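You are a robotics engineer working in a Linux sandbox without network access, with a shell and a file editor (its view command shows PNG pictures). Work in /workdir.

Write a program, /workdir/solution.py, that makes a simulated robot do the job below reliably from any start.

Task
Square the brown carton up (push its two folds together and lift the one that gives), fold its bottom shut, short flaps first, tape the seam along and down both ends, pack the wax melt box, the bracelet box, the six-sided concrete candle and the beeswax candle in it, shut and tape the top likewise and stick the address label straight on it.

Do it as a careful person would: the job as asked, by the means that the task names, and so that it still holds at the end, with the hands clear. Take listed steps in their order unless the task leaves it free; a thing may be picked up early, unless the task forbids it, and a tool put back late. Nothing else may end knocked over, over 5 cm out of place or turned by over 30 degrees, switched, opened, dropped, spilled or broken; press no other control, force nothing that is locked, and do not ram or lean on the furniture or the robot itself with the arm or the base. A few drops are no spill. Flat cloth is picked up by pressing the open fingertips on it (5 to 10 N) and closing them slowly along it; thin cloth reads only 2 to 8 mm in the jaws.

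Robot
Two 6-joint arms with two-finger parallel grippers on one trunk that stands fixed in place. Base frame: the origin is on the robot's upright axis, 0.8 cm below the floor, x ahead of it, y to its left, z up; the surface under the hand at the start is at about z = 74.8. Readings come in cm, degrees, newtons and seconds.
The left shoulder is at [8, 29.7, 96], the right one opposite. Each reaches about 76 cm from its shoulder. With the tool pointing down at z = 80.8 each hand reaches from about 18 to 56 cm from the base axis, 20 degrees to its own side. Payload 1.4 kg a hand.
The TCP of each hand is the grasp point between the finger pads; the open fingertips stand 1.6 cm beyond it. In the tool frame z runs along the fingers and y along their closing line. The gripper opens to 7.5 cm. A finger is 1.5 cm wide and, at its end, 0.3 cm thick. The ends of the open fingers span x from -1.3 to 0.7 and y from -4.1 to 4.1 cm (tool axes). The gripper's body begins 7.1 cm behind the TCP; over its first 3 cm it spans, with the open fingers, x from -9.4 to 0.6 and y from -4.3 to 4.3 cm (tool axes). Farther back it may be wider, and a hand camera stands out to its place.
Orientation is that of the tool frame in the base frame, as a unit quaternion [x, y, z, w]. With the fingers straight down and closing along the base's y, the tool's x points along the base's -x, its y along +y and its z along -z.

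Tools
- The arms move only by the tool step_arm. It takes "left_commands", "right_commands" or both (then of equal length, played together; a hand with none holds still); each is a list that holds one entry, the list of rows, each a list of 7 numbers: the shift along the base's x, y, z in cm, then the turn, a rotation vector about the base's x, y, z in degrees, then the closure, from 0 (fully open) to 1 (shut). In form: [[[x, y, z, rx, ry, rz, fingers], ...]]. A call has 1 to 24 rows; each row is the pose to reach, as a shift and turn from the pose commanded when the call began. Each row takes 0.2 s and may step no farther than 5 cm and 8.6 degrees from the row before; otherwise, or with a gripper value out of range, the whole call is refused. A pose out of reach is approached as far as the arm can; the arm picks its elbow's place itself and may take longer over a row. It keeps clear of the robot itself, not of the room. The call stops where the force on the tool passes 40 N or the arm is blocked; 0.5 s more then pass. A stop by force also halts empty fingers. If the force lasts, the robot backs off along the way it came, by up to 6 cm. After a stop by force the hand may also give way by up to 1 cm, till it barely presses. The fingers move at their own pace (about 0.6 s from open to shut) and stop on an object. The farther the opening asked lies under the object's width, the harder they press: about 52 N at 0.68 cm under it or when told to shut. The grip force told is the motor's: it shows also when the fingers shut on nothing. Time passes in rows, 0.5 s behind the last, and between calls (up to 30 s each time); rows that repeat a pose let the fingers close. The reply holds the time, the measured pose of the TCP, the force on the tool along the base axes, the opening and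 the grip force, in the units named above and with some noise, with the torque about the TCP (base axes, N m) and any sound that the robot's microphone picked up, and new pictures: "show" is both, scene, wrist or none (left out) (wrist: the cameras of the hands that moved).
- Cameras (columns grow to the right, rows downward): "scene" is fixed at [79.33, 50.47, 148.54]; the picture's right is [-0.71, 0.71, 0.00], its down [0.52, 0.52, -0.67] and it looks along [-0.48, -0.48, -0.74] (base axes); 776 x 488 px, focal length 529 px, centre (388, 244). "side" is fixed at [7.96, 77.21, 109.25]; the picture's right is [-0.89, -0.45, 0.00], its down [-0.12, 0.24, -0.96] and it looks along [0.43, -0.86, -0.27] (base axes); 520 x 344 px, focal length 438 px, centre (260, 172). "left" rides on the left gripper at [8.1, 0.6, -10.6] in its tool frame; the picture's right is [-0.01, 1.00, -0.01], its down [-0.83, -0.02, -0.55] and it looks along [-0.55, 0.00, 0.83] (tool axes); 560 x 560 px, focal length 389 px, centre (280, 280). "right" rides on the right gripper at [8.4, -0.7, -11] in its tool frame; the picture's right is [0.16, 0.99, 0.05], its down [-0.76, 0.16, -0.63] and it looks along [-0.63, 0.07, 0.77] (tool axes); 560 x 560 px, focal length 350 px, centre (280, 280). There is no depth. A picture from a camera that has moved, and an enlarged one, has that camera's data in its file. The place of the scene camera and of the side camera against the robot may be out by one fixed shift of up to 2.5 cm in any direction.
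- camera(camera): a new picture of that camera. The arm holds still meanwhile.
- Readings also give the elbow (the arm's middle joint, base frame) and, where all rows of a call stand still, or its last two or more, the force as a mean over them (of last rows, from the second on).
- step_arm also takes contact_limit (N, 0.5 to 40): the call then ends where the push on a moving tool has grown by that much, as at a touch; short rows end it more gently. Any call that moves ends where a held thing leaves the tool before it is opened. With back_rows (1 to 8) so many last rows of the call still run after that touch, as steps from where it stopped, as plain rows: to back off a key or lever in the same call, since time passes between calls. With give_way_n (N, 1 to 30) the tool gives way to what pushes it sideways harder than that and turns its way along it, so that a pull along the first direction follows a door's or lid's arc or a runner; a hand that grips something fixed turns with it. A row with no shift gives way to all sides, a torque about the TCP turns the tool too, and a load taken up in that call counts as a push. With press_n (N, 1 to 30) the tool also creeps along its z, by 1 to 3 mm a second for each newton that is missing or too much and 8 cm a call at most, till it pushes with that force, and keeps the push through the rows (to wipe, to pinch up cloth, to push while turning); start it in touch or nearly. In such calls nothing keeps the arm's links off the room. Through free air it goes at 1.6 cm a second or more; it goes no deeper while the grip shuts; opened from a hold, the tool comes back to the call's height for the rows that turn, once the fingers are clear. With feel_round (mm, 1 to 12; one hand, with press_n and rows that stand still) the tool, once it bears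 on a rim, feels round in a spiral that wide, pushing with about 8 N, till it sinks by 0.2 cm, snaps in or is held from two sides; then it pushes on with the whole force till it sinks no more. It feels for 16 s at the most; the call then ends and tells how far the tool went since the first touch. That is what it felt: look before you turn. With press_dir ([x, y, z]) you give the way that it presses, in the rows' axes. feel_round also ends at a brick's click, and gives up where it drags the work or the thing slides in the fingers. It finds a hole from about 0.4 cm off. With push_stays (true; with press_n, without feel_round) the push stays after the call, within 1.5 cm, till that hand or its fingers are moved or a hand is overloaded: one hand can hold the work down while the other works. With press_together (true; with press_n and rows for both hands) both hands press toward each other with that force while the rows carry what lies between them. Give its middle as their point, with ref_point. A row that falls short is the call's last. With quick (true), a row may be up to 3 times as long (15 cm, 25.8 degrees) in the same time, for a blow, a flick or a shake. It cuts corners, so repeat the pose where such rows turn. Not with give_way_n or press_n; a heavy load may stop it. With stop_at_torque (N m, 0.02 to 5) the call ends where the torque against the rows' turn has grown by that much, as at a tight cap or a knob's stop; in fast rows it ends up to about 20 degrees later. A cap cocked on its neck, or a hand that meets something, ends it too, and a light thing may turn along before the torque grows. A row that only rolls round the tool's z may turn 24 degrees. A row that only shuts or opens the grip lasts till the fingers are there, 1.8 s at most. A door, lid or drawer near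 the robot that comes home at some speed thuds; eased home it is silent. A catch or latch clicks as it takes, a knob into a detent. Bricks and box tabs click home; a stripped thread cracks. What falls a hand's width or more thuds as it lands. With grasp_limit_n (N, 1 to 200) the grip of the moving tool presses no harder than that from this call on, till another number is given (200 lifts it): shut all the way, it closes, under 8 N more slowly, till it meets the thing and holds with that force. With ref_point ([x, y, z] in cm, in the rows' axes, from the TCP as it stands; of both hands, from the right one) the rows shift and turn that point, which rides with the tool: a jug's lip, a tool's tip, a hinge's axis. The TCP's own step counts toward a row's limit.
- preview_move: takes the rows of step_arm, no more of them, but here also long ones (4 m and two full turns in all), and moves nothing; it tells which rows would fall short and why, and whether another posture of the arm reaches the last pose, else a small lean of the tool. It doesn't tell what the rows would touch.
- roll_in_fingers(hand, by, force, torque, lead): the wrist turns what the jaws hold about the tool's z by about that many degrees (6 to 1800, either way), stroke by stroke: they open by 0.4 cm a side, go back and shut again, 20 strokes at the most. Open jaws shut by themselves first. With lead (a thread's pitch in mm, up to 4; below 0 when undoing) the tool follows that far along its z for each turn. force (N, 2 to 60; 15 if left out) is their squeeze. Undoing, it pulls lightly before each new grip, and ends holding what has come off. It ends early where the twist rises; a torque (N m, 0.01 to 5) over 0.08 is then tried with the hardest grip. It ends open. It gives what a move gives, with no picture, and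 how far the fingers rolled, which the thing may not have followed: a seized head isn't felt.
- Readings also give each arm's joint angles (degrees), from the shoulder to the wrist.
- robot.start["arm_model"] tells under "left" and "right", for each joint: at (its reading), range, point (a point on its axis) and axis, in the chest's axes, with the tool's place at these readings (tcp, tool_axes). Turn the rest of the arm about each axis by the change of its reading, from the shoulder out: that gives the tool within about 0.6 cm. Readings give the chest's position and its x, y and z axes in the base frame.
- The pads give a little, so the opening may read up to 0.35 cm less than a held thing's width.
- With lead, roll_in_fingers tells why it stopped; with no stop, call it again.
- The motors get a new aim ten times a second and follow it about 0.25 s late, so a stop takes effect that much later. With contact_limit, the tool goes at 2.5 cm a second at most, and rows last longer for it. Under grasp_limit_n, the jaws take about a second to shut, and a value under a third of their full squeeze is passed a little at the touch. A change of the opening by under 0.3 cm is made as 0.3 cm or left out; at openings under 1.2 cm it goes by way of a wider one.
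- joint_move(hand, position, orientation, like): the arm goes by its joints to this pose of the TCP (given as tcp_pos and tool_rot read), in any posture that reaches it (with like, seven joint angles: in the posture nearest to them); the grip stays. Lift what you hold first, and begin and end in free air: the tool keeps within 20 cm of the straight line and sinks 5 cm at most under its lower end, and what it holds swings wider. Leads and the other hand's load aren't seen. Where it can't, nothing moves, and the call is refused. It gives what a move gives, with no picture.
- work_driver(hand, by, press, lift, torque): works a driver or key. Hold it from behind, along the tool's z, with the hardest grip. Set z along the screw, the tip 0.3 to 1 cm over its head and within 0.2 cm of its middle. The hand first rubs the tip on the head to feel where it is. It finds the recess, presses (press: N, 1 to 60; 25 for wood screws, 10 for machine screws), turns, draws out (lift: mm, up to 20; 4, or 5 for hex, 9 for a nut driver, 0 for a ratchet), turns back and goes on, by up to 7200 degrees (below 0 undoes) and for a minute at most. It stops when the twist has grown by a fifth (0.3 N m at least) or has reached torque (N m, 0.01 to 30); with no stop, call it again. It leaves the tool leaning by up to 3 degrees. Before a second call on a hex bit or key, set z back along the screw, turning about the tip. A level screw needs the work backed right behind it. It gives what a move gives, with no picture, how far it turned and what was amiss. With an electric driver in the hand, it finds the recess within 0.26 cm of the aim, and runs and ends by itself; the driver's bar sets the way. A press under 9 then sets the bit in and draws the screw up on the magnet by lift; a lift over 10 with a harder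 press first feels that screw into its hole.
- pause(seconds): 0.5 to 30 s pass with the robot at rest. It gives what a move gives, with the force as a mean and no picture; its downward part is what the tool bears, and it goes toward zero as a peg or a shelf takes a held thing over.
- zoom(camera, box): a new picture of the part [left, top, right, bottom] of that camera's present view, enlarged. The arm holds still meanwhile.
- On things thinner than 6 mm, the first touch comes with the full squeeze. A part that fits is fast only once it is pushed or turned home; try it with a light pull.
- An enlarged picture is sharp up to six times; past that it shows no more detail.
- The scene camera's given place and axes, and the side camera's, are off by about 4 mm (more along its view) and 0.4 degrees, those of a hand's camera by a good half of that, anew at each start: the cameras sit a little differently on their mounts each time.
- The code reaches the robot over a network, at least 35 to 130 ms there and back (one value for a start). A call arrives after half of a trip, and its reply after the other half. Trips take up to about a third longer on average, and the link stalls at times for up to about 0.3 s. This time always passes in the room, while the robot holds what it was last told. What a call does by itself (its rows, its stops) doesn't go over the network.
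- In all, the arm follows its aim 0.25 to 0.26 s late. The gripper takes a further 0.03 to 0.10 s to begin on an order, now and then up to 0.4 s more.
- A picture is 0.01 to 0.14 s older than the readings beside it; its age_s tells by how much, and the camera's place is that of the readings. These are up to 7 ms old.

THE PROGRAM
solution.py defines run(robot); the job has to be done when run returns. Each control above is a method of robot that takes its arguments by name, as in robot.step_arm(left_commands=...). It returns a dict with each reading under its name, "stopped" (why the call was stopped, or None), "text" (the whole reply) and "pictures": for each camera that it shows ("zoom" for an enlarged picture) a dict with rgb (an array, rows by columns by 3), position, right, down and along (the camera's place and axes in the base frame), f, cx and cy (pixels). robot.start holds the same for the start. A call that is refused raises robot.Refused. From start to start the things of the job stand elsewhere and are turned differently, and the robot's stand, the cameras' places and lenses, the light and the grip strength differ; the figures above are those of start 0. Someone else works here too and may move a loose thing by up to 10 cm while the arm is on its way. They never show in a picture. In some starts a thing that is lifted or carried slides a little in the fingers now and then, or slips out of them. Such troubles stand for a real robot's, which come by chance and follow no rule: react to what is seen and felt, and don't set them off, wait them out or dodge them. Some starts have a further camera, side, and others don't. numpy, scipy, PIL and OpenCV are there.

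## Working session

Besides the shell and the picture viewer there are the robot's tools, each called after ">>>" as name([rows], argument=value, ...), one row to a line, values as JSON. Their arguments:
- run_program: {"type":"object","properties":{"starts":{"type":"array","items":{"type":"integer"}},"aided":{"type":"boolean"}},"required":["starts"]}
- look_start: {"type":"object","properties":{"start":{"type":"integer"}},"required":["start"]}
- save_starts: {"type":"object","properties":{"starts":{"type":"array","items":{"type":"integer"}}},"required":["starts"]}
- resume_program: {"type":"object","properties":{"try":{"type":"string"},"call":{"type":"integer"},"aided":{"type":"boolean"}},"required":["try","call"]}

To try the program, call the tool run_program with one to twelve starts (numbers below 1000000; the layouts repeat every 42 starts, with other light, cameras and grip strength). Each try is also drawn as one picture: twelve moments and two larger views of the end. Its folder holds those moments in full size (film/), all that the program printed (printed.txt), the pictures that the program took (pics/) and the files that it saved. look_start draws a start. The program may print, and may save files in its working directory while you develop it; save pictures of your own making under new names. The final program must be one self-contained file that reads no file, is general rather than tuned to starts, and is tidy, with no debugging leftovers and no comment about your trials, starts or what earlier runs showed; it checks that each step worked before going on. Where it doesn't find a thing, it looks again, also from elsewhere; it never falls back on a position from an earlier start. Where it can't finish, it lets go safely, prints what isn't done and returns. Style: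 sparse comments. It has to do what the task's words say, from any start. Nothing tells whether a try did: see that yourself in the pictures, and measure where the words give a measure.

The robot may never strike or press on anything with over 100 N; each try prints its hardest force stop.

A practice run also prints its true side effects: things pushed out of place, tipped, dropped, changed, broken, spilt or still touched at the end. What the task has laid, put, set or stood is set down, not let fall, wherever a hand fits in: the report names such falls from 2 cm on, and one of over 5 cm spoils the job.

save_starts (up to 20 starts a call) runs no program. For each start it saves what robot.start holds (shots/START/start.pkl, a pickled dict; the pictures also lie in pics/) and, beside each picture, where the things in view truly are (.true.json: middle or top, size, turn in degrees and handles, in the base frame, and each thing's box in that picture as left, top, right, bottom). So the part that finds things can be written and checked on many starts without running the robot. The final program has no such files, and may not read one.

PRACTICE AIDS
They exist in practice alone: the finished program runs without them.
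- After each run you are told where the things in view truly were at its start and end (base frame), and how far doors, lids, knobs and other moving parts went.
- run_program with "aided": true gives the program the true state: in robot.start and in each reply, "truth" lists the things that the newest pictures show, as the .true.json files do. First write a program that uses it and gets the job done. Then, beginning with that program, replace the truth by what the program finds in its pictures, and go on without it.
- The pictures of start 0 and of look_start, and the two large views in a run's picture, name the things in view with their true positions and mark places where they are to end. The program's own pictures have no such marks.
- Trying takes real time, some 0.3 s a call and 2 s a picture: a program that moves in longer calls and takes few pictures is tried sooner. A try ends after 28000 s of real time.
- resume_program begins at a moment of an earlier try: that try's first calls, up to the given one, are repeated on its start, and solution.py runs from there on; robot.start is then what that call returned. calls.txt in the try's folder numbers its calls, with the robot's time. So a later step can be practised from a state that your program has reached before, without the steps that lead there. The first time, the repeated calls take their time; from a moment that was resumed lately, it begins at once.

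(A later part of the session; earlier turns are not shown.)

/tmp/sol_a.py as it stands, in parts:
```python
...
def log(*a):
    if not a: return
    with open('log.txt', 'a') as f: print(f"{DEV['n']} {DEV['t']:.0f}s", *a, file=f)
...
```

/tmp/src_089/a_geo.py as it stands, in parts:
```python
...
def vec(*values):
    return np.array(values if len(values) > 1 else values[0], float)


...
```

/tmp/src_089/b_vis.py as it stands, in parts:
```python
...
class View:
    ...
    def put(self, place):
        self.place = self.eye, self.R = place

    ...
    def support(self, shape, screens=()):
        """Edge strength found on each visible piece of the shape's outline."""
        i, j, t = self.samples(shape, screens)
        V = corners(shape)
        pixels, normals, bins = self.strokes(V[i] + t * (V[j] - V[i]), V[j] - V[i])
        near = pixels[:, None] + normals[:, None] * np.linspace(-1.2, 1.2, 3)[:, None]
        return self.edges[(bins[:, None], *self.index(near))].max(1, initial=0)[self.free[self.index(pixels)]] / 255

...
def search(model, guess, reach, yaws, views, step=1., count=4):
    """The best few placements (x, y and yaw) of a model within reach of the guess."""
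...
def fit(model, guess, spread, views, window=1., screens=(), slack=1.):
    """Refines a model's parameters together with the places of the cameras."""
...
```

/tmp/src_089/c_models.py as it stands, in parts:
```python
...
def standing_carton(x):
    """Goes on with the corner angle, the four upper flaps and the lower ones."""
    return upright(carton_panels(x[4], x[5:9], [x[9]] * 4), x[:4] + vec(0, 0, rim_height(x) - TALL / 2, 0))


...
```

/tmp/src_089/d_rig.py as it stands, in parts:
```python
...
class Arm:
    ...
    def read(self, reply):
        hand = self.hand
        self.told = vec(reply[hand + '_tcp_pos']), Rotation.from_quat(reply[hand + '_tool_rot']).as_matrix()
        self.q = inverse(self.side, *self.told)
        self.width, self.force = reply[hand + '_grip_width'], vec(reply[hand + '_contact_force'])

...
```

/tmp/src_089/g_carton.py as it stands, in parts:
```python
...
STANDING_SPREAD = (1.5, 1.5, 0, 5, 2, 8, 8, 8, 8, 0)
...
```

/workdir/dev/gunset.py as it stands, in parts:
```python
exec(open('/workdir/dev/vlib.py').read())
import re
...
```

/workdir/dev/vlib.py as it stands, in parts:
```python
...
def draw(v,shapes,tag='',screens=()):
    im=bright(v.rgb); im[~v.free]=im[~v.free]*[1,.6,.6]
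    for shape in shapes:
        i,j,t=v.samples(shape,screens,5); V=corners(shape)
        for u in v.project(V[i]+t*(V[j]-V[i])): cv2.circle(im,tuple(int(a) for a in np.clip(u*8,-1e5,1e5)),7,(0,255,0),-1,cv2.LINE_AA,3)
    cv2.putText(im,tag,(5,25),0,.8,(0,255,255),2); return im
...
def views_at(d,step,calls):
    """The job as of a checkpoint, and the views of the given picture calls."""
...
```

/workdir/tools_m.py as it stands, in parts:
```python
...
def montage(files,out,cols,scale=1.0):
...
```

View /tmp/o.png

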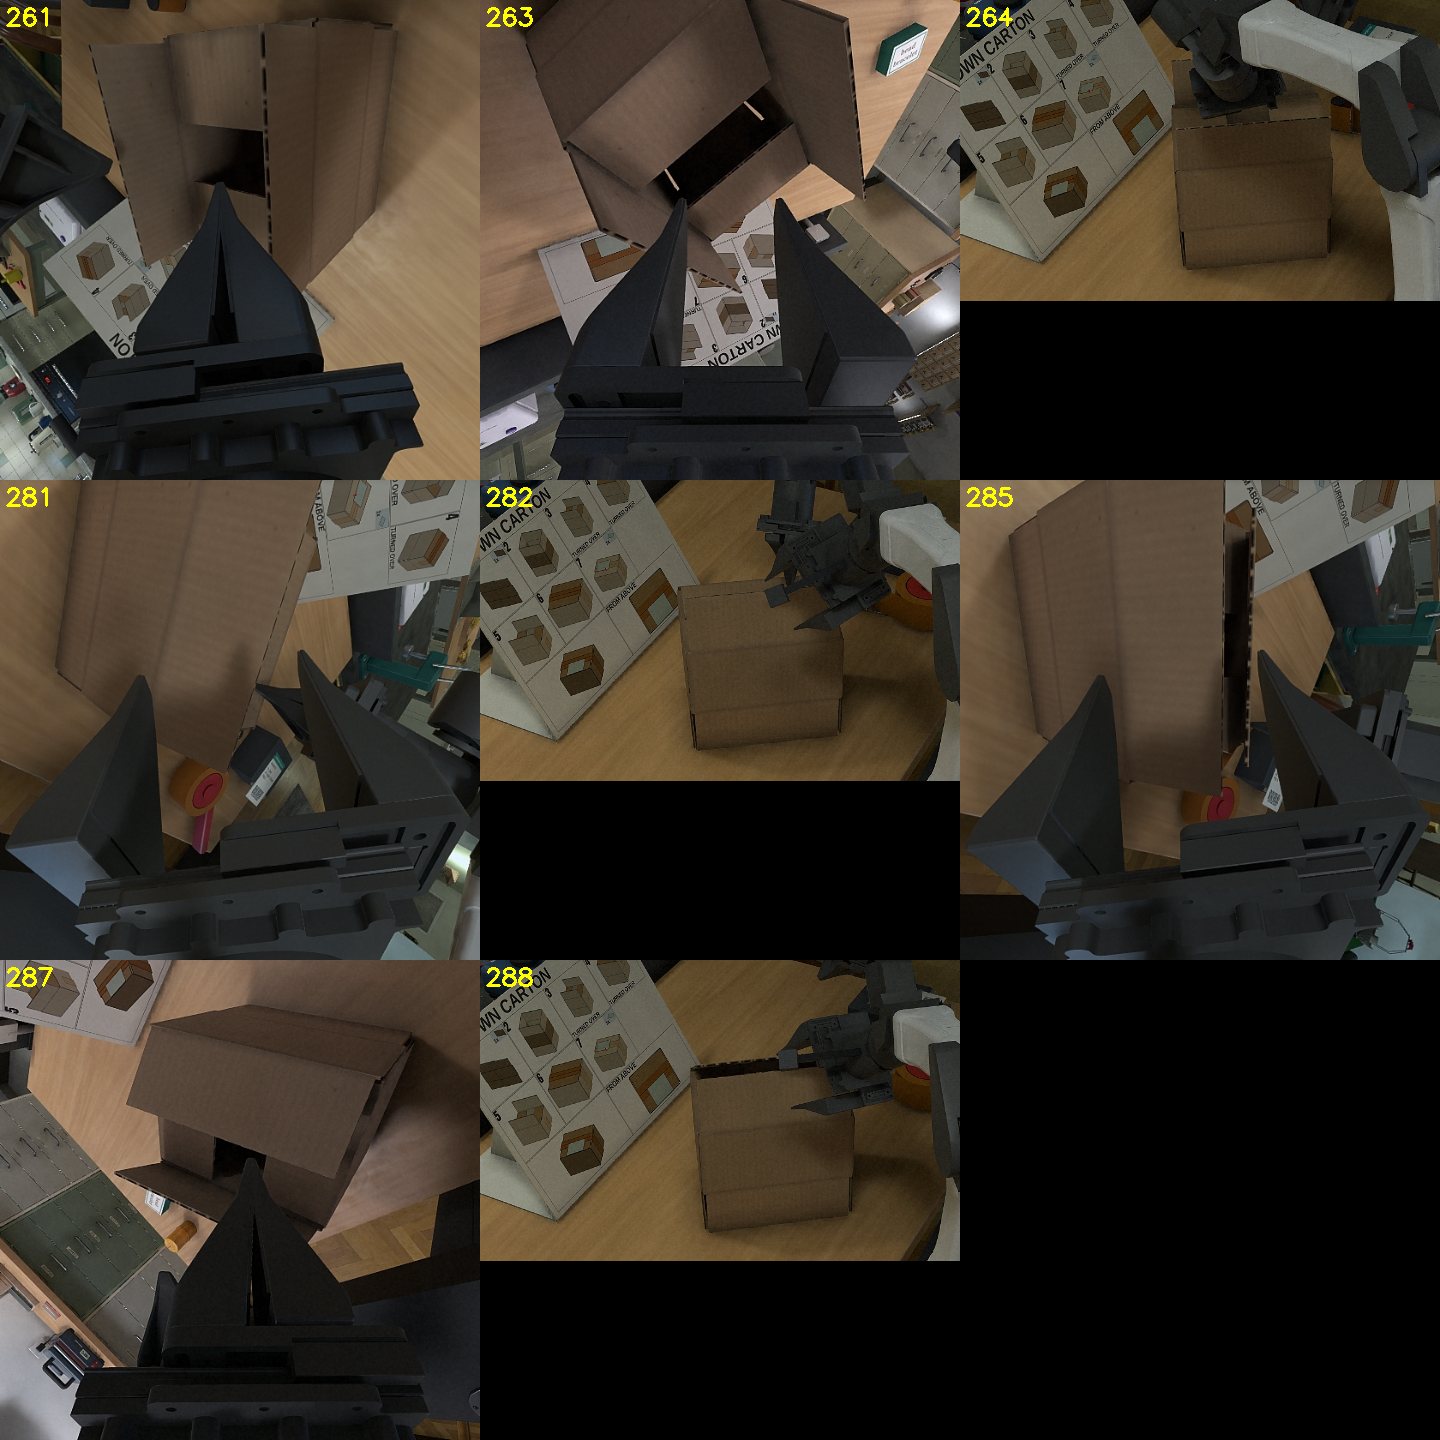

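```bash
cd /workdir && cat > /tmp/st.py <<'E'
import re,glob,numpy as np
rows=[]
for f in sorted(glob.glob('runs/0[789]*_start*/log.txt')):
    run=f.split('/')[1]; step=-1; lastn=None
    if int(run[:3])<73: continue
    for l in open(f):
        m=re.search(r'== (\d+) ',l)
        if m: step=int(m[1])
        m=re.match(r' *(\d+) +\d+s watch ([\d.]+) \[(.*?)\] ERR\[(.*?)\] (-?\d+)',l)
        if m:
            e=np.array(m[4].split(),float); n=int(m[1]); lvl=lvl+1 if n==lastn else 0; lastn=n
            rows.append((run,step,n,lvl,float(m[2]),np.hypot(*e[:2]),abs(e[2]),abs(float(m[5]))))
import collections
good=[r for r in rows if r[5]<1.2 and r[6]<1 and r[7]<4]; bad=[r for r in rows if r not in good]
print(len(good),len(bad))
print('bad:'); 
for r in bad: print('  ',r[0],r[1],r[2],r[3],r[4],round(r[5],1),r[6],r[7],end=';')
print()
S=collections.defaultdict(list)
for r in good:
    if r[3]==0: S[r[0]].append(r)
L=sorted((min(x[4] for x in v),np.median([x[4] for x in v]),k,[ (x[1],x[4]) for x in v if x[4]<.47]) for k,v in S.items())
for x in L[:45]: print(x[0],round(x[1],2),x[2],x[3])
print(len(L), np.percentile([x[1] for x in L],[0,5,25,50,75,100]))
E
python3 /tmp/st.py
```

```text
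3006 248
bad:
   073_start11 7 293 0 0.62 1.2 0.1 0.0;   073_start11 9 352 0 0.63 1.3 0.1 0.0;   073_start11 9 372 0 0.64 1.3 0.1 0.0;   073_start11 11 476 0 0.59 1.2 0.1 0.0;   073_start11 12 531 0 0.48 1.2 0.1 0.0;   073_start11 13 543 0 0.5 1.3 0.1 0.0;   073_start11 13 559 0 0.46 1.4 0.1 0.0;   073_start8 4 176 0 0.45 1.6 0.9 2.0;   073_start8 4 187 0 0.44 1.6 0.9 2.0;   073_start8 4 187 1 0.44 1.6 0.9 2.0;   073_start8 4 187 2 0.44 1.6 0.9 2.0;   073_start8 5 201 0 0.43 1.8 0.9 2.0;   073_start8 5 201 1 0.44 1.8 0.9 2.0;   073_start8 5 201 2 0.44 1.8 0.9 2.0;   073_start8 5 219 0 0.35 1.9 0.9 1.0;   073_start8 5 219 1 0.34 1.8 0.9 1.0;   073_start8 5 219 2 0.34 1.8 0.9 1.0;   073_start8 5 227 0 0.32 1.9 1.0 2.0;   073_start8 5 227 1 0.32 2.0 1.0 2.0;   073_start8 5 227 2 0.32 2.0 1.0 2.0;   073_start8 5 233 0 0.38 1.8 0.9 2.0;   073_start8 5 233 1 0.38 1.8 0.9 2.0;   073_start8 5 233 2 0.38 1.8 0.9 2.0;   073_start8 5 238 0 0.34 1.7 0.9 1.0;   073_start8 5 238 1 0.33 1.7 0.9 1.0;   073_start8 5 238 2 0.37 12.8 0.9 2.0;   073_start8 5 254 0 0.15 8.3 0.9 12.0;   073_start8 5 254 1 0.29 12.9 0.9 4.0;   073_start8 5 254 2 0.33 1.8 0.9 2.0;   073_start8 5 259 0 0.14 8.4 0.9 12.0;   073_start8 5 259 1 0.26 11.0 0.9 1.0;   073_start8 5 259 2 0.34 1.9 0.9 2.0;   074_start0 9 369 0 0.25 7.3 0.3 1.0;   074_start2 7 258 0 0.27 5.0 7.5 1.0;   074_start2 7 258 1 0.36 0.5 7.5 1.0;   074_start2 7 258 2 0.4 0.4 7.5 0.0;   074_start2 8 270 0 0.25 2.6 7.5 2.0;   074_start2 8 270 1 0.35 0.5 7.5 0.0;   074_start2 8 270 2 0.35 0.4 7.5 0.0;   074_start2 8 281 0 0.2 4.6 7.5 4.0;   074_start2 8 281 1 0.32 1.1 7.5 0.0;   074_start2 8 281 2 0.31 1.1 7.5 0.0;   074_start2 8 286 0 0.25 3.8 7.5 3.0;   074_start2 8 286 1 0.35 0.9 7.5 0.0;   074_start2 8 286 2 0.35 0.9 7.5 0.0;   074_start20 9 322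 0 0.59 1.3 0.1 0.0;   074_start20 9 344 0 0.6 1.3 0.1 0.0;   074_start20 9 376 0 0.55 1.3 0.1 0.0;   074_start20 9 397 0 0.53 1.2 0.1 0.0;   074_start20 13 533 0 0.53 1.3 0.1 0.0;   074_start5 7 286 0 0.23 6.0 5.2 2.0;   074_start5 7 286 1 0.34 2.8 5.2 1.0;   074_start5 7 286 2 0.32 2.9 5.2 2.0;   074_start5 8 298 0 0.34 2.9 5.2 0.0;   074_start5 8 298 1 0.32 2.5 5.2 0.0;   074_start5 8 298 2 0.34 9.4 5.2 1.0;   074_start5 8 313 0 0.22 15.4 5.2 1.0;   074_start5 8 313 1 0.27 2.1 5.2 1.0;   074_start5 8 313 2 0.27 2.1 5.2 1.0;   074_start5 8 318 0 0.24 14.8 5.2 0.0;   074_start5 8 318 1 0.33 2.3 5.2 2.0;   074_start5 8 318 2 0.3 2.3 5.2 2.0;   074_start5 8 323 0 0.22 14.3 5.2 1.0;   074_start5 8 323 1 0.3 2.2 5.2 1.0;   074_start5 8 323 2 0.3 2.2 5.2 1.0;   075_start56 4 148 0 0.62 1.5 0.2 0.0;   075_start56 4 159 0 0.58 1.3 0.2 0.0;   075_start56 5 173 0 0.59 1.4 0.2 0.0;   075_start56 5 191 0 0.56 1.3 0.2 0.0;   075_start56 5 199 0 0.55 1.5 0.2 1.0;   075_start56 8 277 0 0.65 1.2 0.1 0.0;   075_start56 8 292 0 0.63 1.3 0.1 0.0;   075_start56 8 303 0 0.67 1.2 0.1 0.0;   075_start56 10 395 0 0.63 1.4 0.1 0.0;   075_start56 10 406 0 0.62 1.3 0.1 0.0;   075_start56 11 421 0 0.61 1.3 0.1 0.0;   075_start56 11 436 0 0.58 1.3 0.1 0.0;   075_start56 11 442 0 0.6 1.3 0.1 0.0;   075_start56 11 451 0 0.53 1.6 0.1 1.0;   075_start56 13 520 0 0.48 1.4 0.1 0.0;   075_start56 13 538 0 0.48 1.3 0.1 0.0;   075_start56 14 544 0 0.51 1.3 0.1 0.0;   076_start53 6 279 0 0.51 1.4 0.0 1.0;   080_start45 14 608 0 0.32 6.4 0.3 0.0;   080_start53 7 258 0 0.51 1.2 0.0 1.0;   080_start53 10 321 0 0.63 1.2 0.2 0.0;   080_start53 10 344 0 0.61 1.3 0.2 0.0;   080_start53 10 367 0 0.61 1.3 0.2 0.0;   080_start53 10 405 0 0.62 1.3 0.2 0.0;   080_start53 14 536 0 0.45 1.5 0.2 0.0;   080_start53 15 549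 0 0.48 1.3 0.2 0.0;   080_start53 15 567 0 0.45 1.4 0.2 0.0;   080_start53 16 573 0 0.45 1.2 0.2 1.0;   080_start57 10 420 0 0.11 5.7 0.2 44.0;   080_start57 10 420 1 0.2 14.5 0.2 18.0;   080_start58 5 214 0 0.52 1.2 0.1 1.0;   080_start58 7 302 0 0.12 41.7 1.2 41.0;   080_start58 7 302 1 0.18 42.1 1.2 33.0;   080_start58 7 302 2 0.3 53.9 1.2 16.0;   080_start58 7 307 0 0.12 41.5 1.2 41.0;   080_start58 7 307 1 0.19 39.7 1.2 24.0;   080_start58 7 307 2 0.35 52.9 1.2 15.0;   080_start58 7 312 0 0.12 42.2 1.2 42.0;   080_start58 7 312 1 0.23 29.4 1.2 20.0;   080_start58 7 312 2 0.3 59.2 1.2 16.0;   080_start58 7 318 0 0.13 40.8 1.2 43.0;   080_start58 7 318 1 0.19 50.3 1.2 32.0;   080_start58 7 318 2 0.3 59.0 1.2 15.0;   080_start58 7 324 0 0.12 39.6 1.2 42.0;   080_start58 7 324 1 0.22 37.4 1.2 20.0;   080_start58 7 324 2 0.28 58.7 1.2 15.0;   080_start58 7 329 0 0.11 41.2 1.2 41.0;   080_start58 7 329 1 0.2 29.1 1.2 17.0;   080_start58 7 329 2 0.28 47.2 1.2 17.0;   080_start58 7 334 0 0.1 41.0 1.2 42.0;   080_start58 7 334 1 0.21 33.7 1.2 20.0;   080_start58 7 334 2 0.29 59.3 1.2 16.0;   080_start58 7 339 0 0.11 41.7 1.2 40.0;   080_start58 7 339 1 0.23 34.4 1.2 19.0;   080_start58 7 339 2 0.28 40.5 1.2 17.0;   080_start58 7 344 0 0.1 40.1 1.2 44.0;   080_start58 7 344 1 0.22 29.8 1.2 20.0;   080_start58 7 344 2 0.23 43.4 1.2 7.0;   080_start58 7 349 0 0.13 41.2 1.2 37.0;   080_start58 7 349 1 0.24 36.2 1.2 22.0;   080_start58 7 349 2 0.26 40.6 1.2 17.0;   080_start59 4 149 0 0.59 1.5 0.2 1.0;   080_start59 4 160 0 0.57 1.5 0.2 0.0;   080_start59 5 174 0 0.54 1.5 0.2 0.0;   080_start59 5 192 0 0.57 1.6 0.2 0.0;   080_start59 5 200 0 0.49 1.5 0.2 0.0;   080_start59 5 206 0 0.55 1.5 0.2 0.0;   080_start59 5 211 0 0.56 1.5 0.2 0.0;   080_start59 5 219 0 0.51 1.6 0.2 0.0;   080_start59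 5 225 0 0.58 1.5 0.2 0.0;   080_start59 5 231 0 0.55 1.6 0.2 0.0;   080_start59 5 239 0 0.49 1.7 0.2 0.0;   080_start59 7 296 0 0.46 1.5 0.2 1.0;   080_start59 9 339 0 0.62 1.5 0.1 1.0;   080_start59 9 353 0 0.59 1.6 0.1 0.0;   080_start59 9 365 0 0.63 1.5 0.1 0.0;   080_start59 10 380 0 0.6 1.4 0.1 0.0;   080_start59 10 408 0 0.56 1.4 0.1 0.0;   080_start59 10 433 0 0.61 1.6 0.1 1.0;   080_start59 10 445 0 0.57 1.4 0.1 0.0;   080_start59 10 468 0 0.59 1.4 0.1 0.0;   080_start59 11 485 0 0.56 1.4 0.1 1.0;   080_start59 11 497 0 0.6 1.4 0.1 0.0;   080_start59 11 508 0 0.6 1.6 0.1 0.0;   080_start59 12 523 0 0.57 1.5 0.1 0.0;   080_start59 12 538 0 0.56 1.4 0.1 0.0;   080_start59 12 545 0 0.54 1.6 0.0 0.0;   080_start59 12 553 0 0.58 1.8 0.1 1.0;   080_start59 14 610 0 0.51 1.4 0.1 1.0;   080_start59 15 622 0 0.52 1.4 0.1 1.0;   080_start59 15 638 0 0.47 1.3 0.1 1.0;   080_start59 16 644 0 0.5 1.3 0.1 1.0;   081_start58 9 326 0 0.64 1.3 0.3 1.0;   081_start58 10 413 0 0.59 1.2 0.3 0.0;   081_start58 10 437 0 0.57 1.2 0.3 0.0;   081_start58 10 477 0 0.61 1.2 0.3 0.0;   081_start58 10 499 0 0.61 1.2 0.3 0.0;   081_start58 14 629 0 0.49 1.4 0.3 0.0;   081_start58 15 643 0 0.49 1.2 0.3 0.0;   081_start58 15 660 0 0.47 1.2 0.3 0.0;   081_start58 16 666 0 0.47 1.2 0.3 0.0;   081_start59 4 160 0 0.59 1.5 0.2 1.0;   081_start59 4 171 0 0.59 1.4 0.2 0.0;   081_start59 5 203 0 0.57 1.7 0.2 0.0;   081_start59 5 211 0 0.5 1.8 0.2 0.0;   081_start59 7 269 0 0.47 1.4 0.2 0.0;   081_start59 9 296 0 0.6 1.5 0.1 1.0;   081_start59 9 310 0 0.59 1.4 0.1 0.0;   081_start59 9 321 0 0.64 1.4 0.1 0.0;   081_start59 10 335 0 0.59 1.4 0.1 0.0;   081_start59 10 362 0 0.57 1.4 0.1 0.0;   081_start59 10 384 0 0.59 1.4 0.1 0.0;   081_start59 10 407 0 0.59 1.4 0.1 0.0;   081_start59 11 424 0 0.59 1.4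 0.1 0.0;   081_start59 11 436 0 0.61 1.3 0.1 1.0;   081_start59 11 447 0 0.61 1.6 0.1 0.0;   081_start59 12 462 0 0.56 1.4 0.1 1.0;   081_start59 12 477 0 0.59 1.4 0.1 1.0;   081_start59 12 484 0 0.56 1.5 0.1 1.0;   081_start59 12 492 0 0.54 1.6 0.1 0.0;   081_start59 14 549 0 0.47 1.5 0.1 1.0;   081_start59 15 562 0 0.51 1.5 0.1 1.0;   081_start59 15 578 0 0.49 1.4 0.1 1.0;   081_start59 16 584 0 0.51 1.4 0.1 1.0;   082_start26 10 368 0 0.35 4.8 0.1 1.0;   082_start27 4 203 0 0.59 2.3 0.4 0.0;   082_start27 4 215 0 0.57 2.1 0.4 0.0;   082_start27 4 226 0 0.55 2.4 0.4 0.0;   082_start27 5 241 0 0.56 2.5 0.4 0.0;   082_start27 5 254 0 0.55 2.5 0.4 1.0;   082_start27 5 272 0 0.57 2.2 0.4 0.0;   082_start27 5 280 0 0.53 1.6 0.4 0.0;   082_start27 7 338 0 0.22 3.2 0.4 7.0;   082_start27 7 338 1 0.48 2.4 0.4 1.0;   082_start27 9 364 0 0.61 2.2 0.6 0.0;   082_start27 9 378 0 0.61 2.1 0.6 0.0;   082_start27 9 389 0 0.62 2.3 0.6 0.0;   082_start27 10 402 0 0.6 2.3 0.6 0.0;   082_start27 10 425 0 0.58 2.4 0.6 0.0;   082_start27 10 446 0 0.57 2.3 0.6 0.0;   082_start27 10 470 0 0.58 2.3 0.6 0.0;   082_start27 11 486 0 0.57 1.7 0.6 0.0;   082_start27 11 497 0 0.57 2.3 0.6 0.0;   082_start27 12 513 0 0.57 2.3 0.6 0.0;   082_start27 12 528 0 0.54 1.8 0.6 0.0;   082_start27 12 534 0 0.58 2.0 0.6 0.0;   082_start27 14 605 0 0.5 2.4 0.6 0.0;   082_start27 15 618 0 0.49 2.4 0.6 0.0;   082_start27 15 635 0 0.45 2.5 0.6 0.0;   082_start27 15 640 0 0.44 2.7 0.6 1.0;   082_start27 15 652 0 0.46 2.5 0.6 0.0;   082_start27 15 669 0 0.43 1.8 0.6 0.0;   082_start27 15 674 0 0.45 1.6 0.6 0.0;   082_start27 15 686 0 0.48 2.4 0.6 0.0;   082_start27 15 703 0 0.42 2.3 0.6 1.0;   082_start27 16 709 0 0.41 2.4 0.6 0.0;   082_start31 10 440 0 0.2 5.3 0.1 6.0;   083_start27 5 236 0 0.47 1.6 0.0 1.0;   083_start27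 5 236 1 0.46 1.6 0.0 1.0;   083_start27 5 236 2 0.47 1.6 0.0 1.0;   083_start27 12 529 0 0.53 1.2 0.3 1.0;   084_start27 12 501 0 0.54 1.5 0.3 1.0;   089_start111 12 536 0 0.53 1.4 0.3 1.0;   090_start135 10 351 0 0.29 2.3 4.1 0.0;   090_start135 10 351 1 0.28 0.8 4.1 0.0;   090_start135 10 351 2 0.29 2.4 4.1 0.0;   090_start135 10 356 0 0.27 1.3 4.1 0.0;   090_start135 10 356 1 0.27 0.8 4.1 0.0;   090_start135 10 356 2 0.28 1.5 4.1 0.0;   090_start135 10 361 0 0.28 1.0 4.1 1.0;   090_start135 10 361 1 0.27 0.5 4.1 0.0;   090_start135 10 361 2 0.29 0.6 4.1 0.0;   090_start135 10 366 0 0.25 1.0 4.1 0.0;   090_start135 10 366 1 0.25 1.0 4.1 0.0;   090_start135 10 366 2 0.23 2.5 4.1 6.0;   090_start135 10 371 0 0.27 0.6 4.1 1.0;   090_start135 10 371 1 0.23 1.1 4.1 2.0;   090_start135 10 371 2 0.25 20.6 4.1 29.0;   090_start135 10 376 0 0.31 1.3 4.1 0.0;   090_start135 10 376 1 0.31 1.1 4.1 0.0;   090_start135 10 376 2 0.29 1.2 4.1 0.0;   091_start140 5 282 1 0.34 6.5 0.1 0.0;   091_start140 5 282 2 0.34 6.5 0.1 1.0;
0.27 0.39 091_start140 [(5, 0.43), (5, 0.27), (5, 0.4), (5, 0.38), (5, 0.38), (5, 0.37), (5, 0.37)]
0.41 0.56 074_start8 [(12, 0.42), (13, 0.44), (13, 0.41), (14, 0.41)]
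0.41 0.56 082_start86 [(14, 0.45), (15, 0.41), (16, 0.44)]
0.41 0.57 074_start21 [(12, 0.45), (13, 0.44), (13, 0.45), (14, 0.41)]
0.41 0.57 084_start101 [(15, 0.46), (15, 0.44), (16, 0.41)]
0.41 0.57 084_start97 [(15, 0.42), (16, 0.41)]
0.41 0.59 089_start114 [(14, 0.45), (15, 0.45), (15, 0.44), (16, 0.41)]
0.42 0.52 076_start47 [(6, 0.45), (6, 0.42), (6, 0.45), (6, 0.45), (13, 0.45), (13, 0.44), (14, 0.43), (15, 0.43), (15, 0.44), (15, 0.46)]
0.42 0.57 083_start91 [(5, 0.45), (7, 0.45), (14, 0.42), (15, 0.44), (15, 0.45)]
0.42 0.59 080_start60 [(7, 0.46), (14, 0.43), (15, 0.44), (16, 0.42)]
0.43 0.56 091_start141 [(15, 0.43)]
0.43 0.57 074_start20 [(12, 0.46), (13, 0.44), (14, 0.43)]
0.43 0.57 083_start66 [(14, 0.43), (15, 0.46), (16, 0.46)]
0.43 0.57 090_start134 [(7, 0.45), (14, 0.45), (15, 0.43), (15, 0.45), (16, 0.46)]
0.43 0.58 075_start55 [(12, 0.46), (13, 0.43), (14, 0.44)]
0.43 0.58 083_start87 [(15, 0.43), (16, 0.44)]
0.43 0.58 084_start27 [(15, 0.46), (15, 0.43), (16, 0.46)]
0.43 0.59 083_start27 [(7, 0.46), (15, 0.46), (16, 0.43)]
0.43 0.6 090_start130 [(14, 0.46), (15, 0.43)]
0.44 0.55 089_start119 [(15, 0.44), (16, 0.45)]
0.44 0.55 080_start47 [(7, 0.44), (14, 0.46), (15, 0.45), (15, 0.45), (16, 0.45)]
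0.44 0.56 082_start29 [(7, 0.46), (14, 0.46), (15, 0.45), (15, 0.44), (16, 0.46)]
0.44 0.56 082_start30 [(15, 0.44), (15, 0.46), (16, 0.46)]
0.44 0.57 084_start96 [(15, 0.44)]
0.44 0.57 089_start115 [(14, 0.44), (15, 0.44)]
0.44 0.57 075_start49 [(12, 0.45), (13, 0.44), (14, 0.45)]
0.44 0.58 076_start52 [(12, 0.44), (13, 0.45), (14, 0.46)]
0.44 0.58 083_start68 [(15, 0.45), (16, 0.44)]
0.44 0.59 088_start105 [(15, 0.44), (16, 0.44)]
0.44 0.59 089_start111 [(14, 0.46), (15, 0.44)]
0.44 0.59 089_start113 [(14, 0.44), (15, 0.46)]
0.44 0.6 080_start57 [(15, 0.46), (15, 0.46), (16, 0.44)]
0.44 0.6 084_start95 [(15, 0.46), (15, 0.45), (16, 0.44)]
0.45 0.56 082_start89 [(14, 0.45), (15, 0.46), (15, 0.45), (16, 0.46)]
0.45 0.57 075_start2 [(12, 0.46), (13, 0.45), (14, 0.45)]
0.45 0.57 090_start129 [(14, 0.45)]
0.45 0.57 090_start133 [(14, 0.45), (15, 0.46), (16, 0.45)]
0.45 0.57 091_start139 [(7, 0.46), (14, 0.45), (15, 0.45), (15, 0.45), (16, 0.45)]
0.45 0.58 075_start46 [(6, 0.46), (13, 0.45)]
0.45 0.58 076_start43 [(13, 0.45)]
0.45 0.58 081_start64 [(15, 0.45), (16, 0.45)]
0.45 0.58 088_start103 [(14, 0.46), (15, 0.45), (15, 0.46)]
0.45 0.58 089_start118 [(15, 0.45), (15, 0.45), (16, 0.46)]
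0.45 0.58 076_start50 [(12, 0.45), (13, 0.46), (13, 0.46)]
0.45 0.58 082_start87 [(15, 0.45), (16, 0.45)]
134 [0.39   0.5465 0.57   0.58   0.6    0.64  ]
```

```bash
cd /workdir && cat > /tmp/p.py <<'E'
exec(open('/workdir/dev/vlib.py').read())
d='runs/091_start140'
j,V=views_at(d,5,[281,282])
ims=[]
for x in (vec(46.5,-1.9,74.61,33.4,90.5,20.8,90,90,90,0),vec(40.8,-5.4,74.61,32.6,89.1,20.2,83.1,108.4,94.7,0)):
    f=fit(standing_carton,x,STANDING_SPREAD,V,1.5)
    print(f.evidence,f.x)
    for v,p in zip(V,f.places):
        v.eye,v.R=p
        s=v.support(standing_carton(f.x)); print(len(s),s.mean(),v.rgb.shape)
        ims.append(cv2.resize(draw(v,[standing_carton(f.x)]),None,fx=.85,fy=.85))
        v.put(v.place)
for v in V: ims.append(cv2.resize(cv2.cvtColor(v.edges.max(0),cv2.COLOR_GRAY2BGR),None,fx=.85,fy=.85))
montage(ims,'/tmp/o.png',2)
E
python3 /tmp/p.py; sed -n '/^def standing_carton/,/^def tumbl/p' src/c_models.py; sed -n '/def look(/,/^    def [a-z]*(self, arm, th/p' src/d_rig.py | head -80
```

```text
0.2759270044651524 [46.4  -1.39 74.61 33.32 91.2  21.29 89.62 92.12 89.77  0.  ]
257 0.5314106965743496 (560, 560, 3)
541 0.15966075894313364 (488, 776, 3)
0.39200018432755007 [ 40.4   -4.89  74.61  32.26  89.61  21.63  85.34 109.41  96.66   0.  ]
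327 0.3246507165557354 (560, 560, 3)
514 0.44247348744945453 (488, 776, 3)
def standing_carton(x):
    """Goes on with the corner angle, the four upper flaps and the lower ones."""
    return upright(carton_panels(x[4], x[5:9], [x[9]] * 4), x[:4] + vec(0, 0, rim_height(x) - TALL / 2, 0))


def tumbled(points, pitch):
    def look(self, arm, target, distance=32., slope=55., bearing=None, unlike=()):
        """A hand camera's view of the target, from about that far, that steeply and along that bearing."""
        count = 4000
        far, steep = distance * self.random.uniform(.75, 1.5, count), slope + self.random.uniform(-25, 25, count)
        ahead = heading(target - shoulder(arm.side)) + self.random.normal(0, 70, count)
        sight = toward(ahead) * cos(steep)[:, None] - np.outer(sin(steep), Z)
        eyes = target - far[:, None] * sight
        R = frame(sight, self.random.normal(size=(count, 3))) @ turn(-13 * X) @ arm.mount[1].T
        q = arm.joints(eyes, R, arm.mount[0])
        cost = norm(q - arm.q, axis=1) / 70 + (4 * np.log(far / distance)) ** 2 + ((steep - slope) / 20) ** 2
        if bearing is not None:
            cost += (wrap(ahead - bearing) / 35) ** 2
        for earlier in unlike:
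            cost += 6 * np.exp(-norm(q - earlier, axis=1) / 70)
        centres, radii = self.other(arm).balls()
        along = np.clip(sight @ (target - centres).T, 8, far[:, None])
        beside = norm(target - centres - along[..., None] * sight[:, None], axis=2) - radii
        cost += np.maximum(0, 7 - beside.min(1)) / 2
        best, flaw = self.choose({arm: q}, cost, room=4)
        if flaw > 2:
            raise Failed(f'the {arm.hand} camera finds no viewpoint')
        self.travel(arm, arm.at(q[best]))
        arm.idle = True
        return self.view(arm)
```

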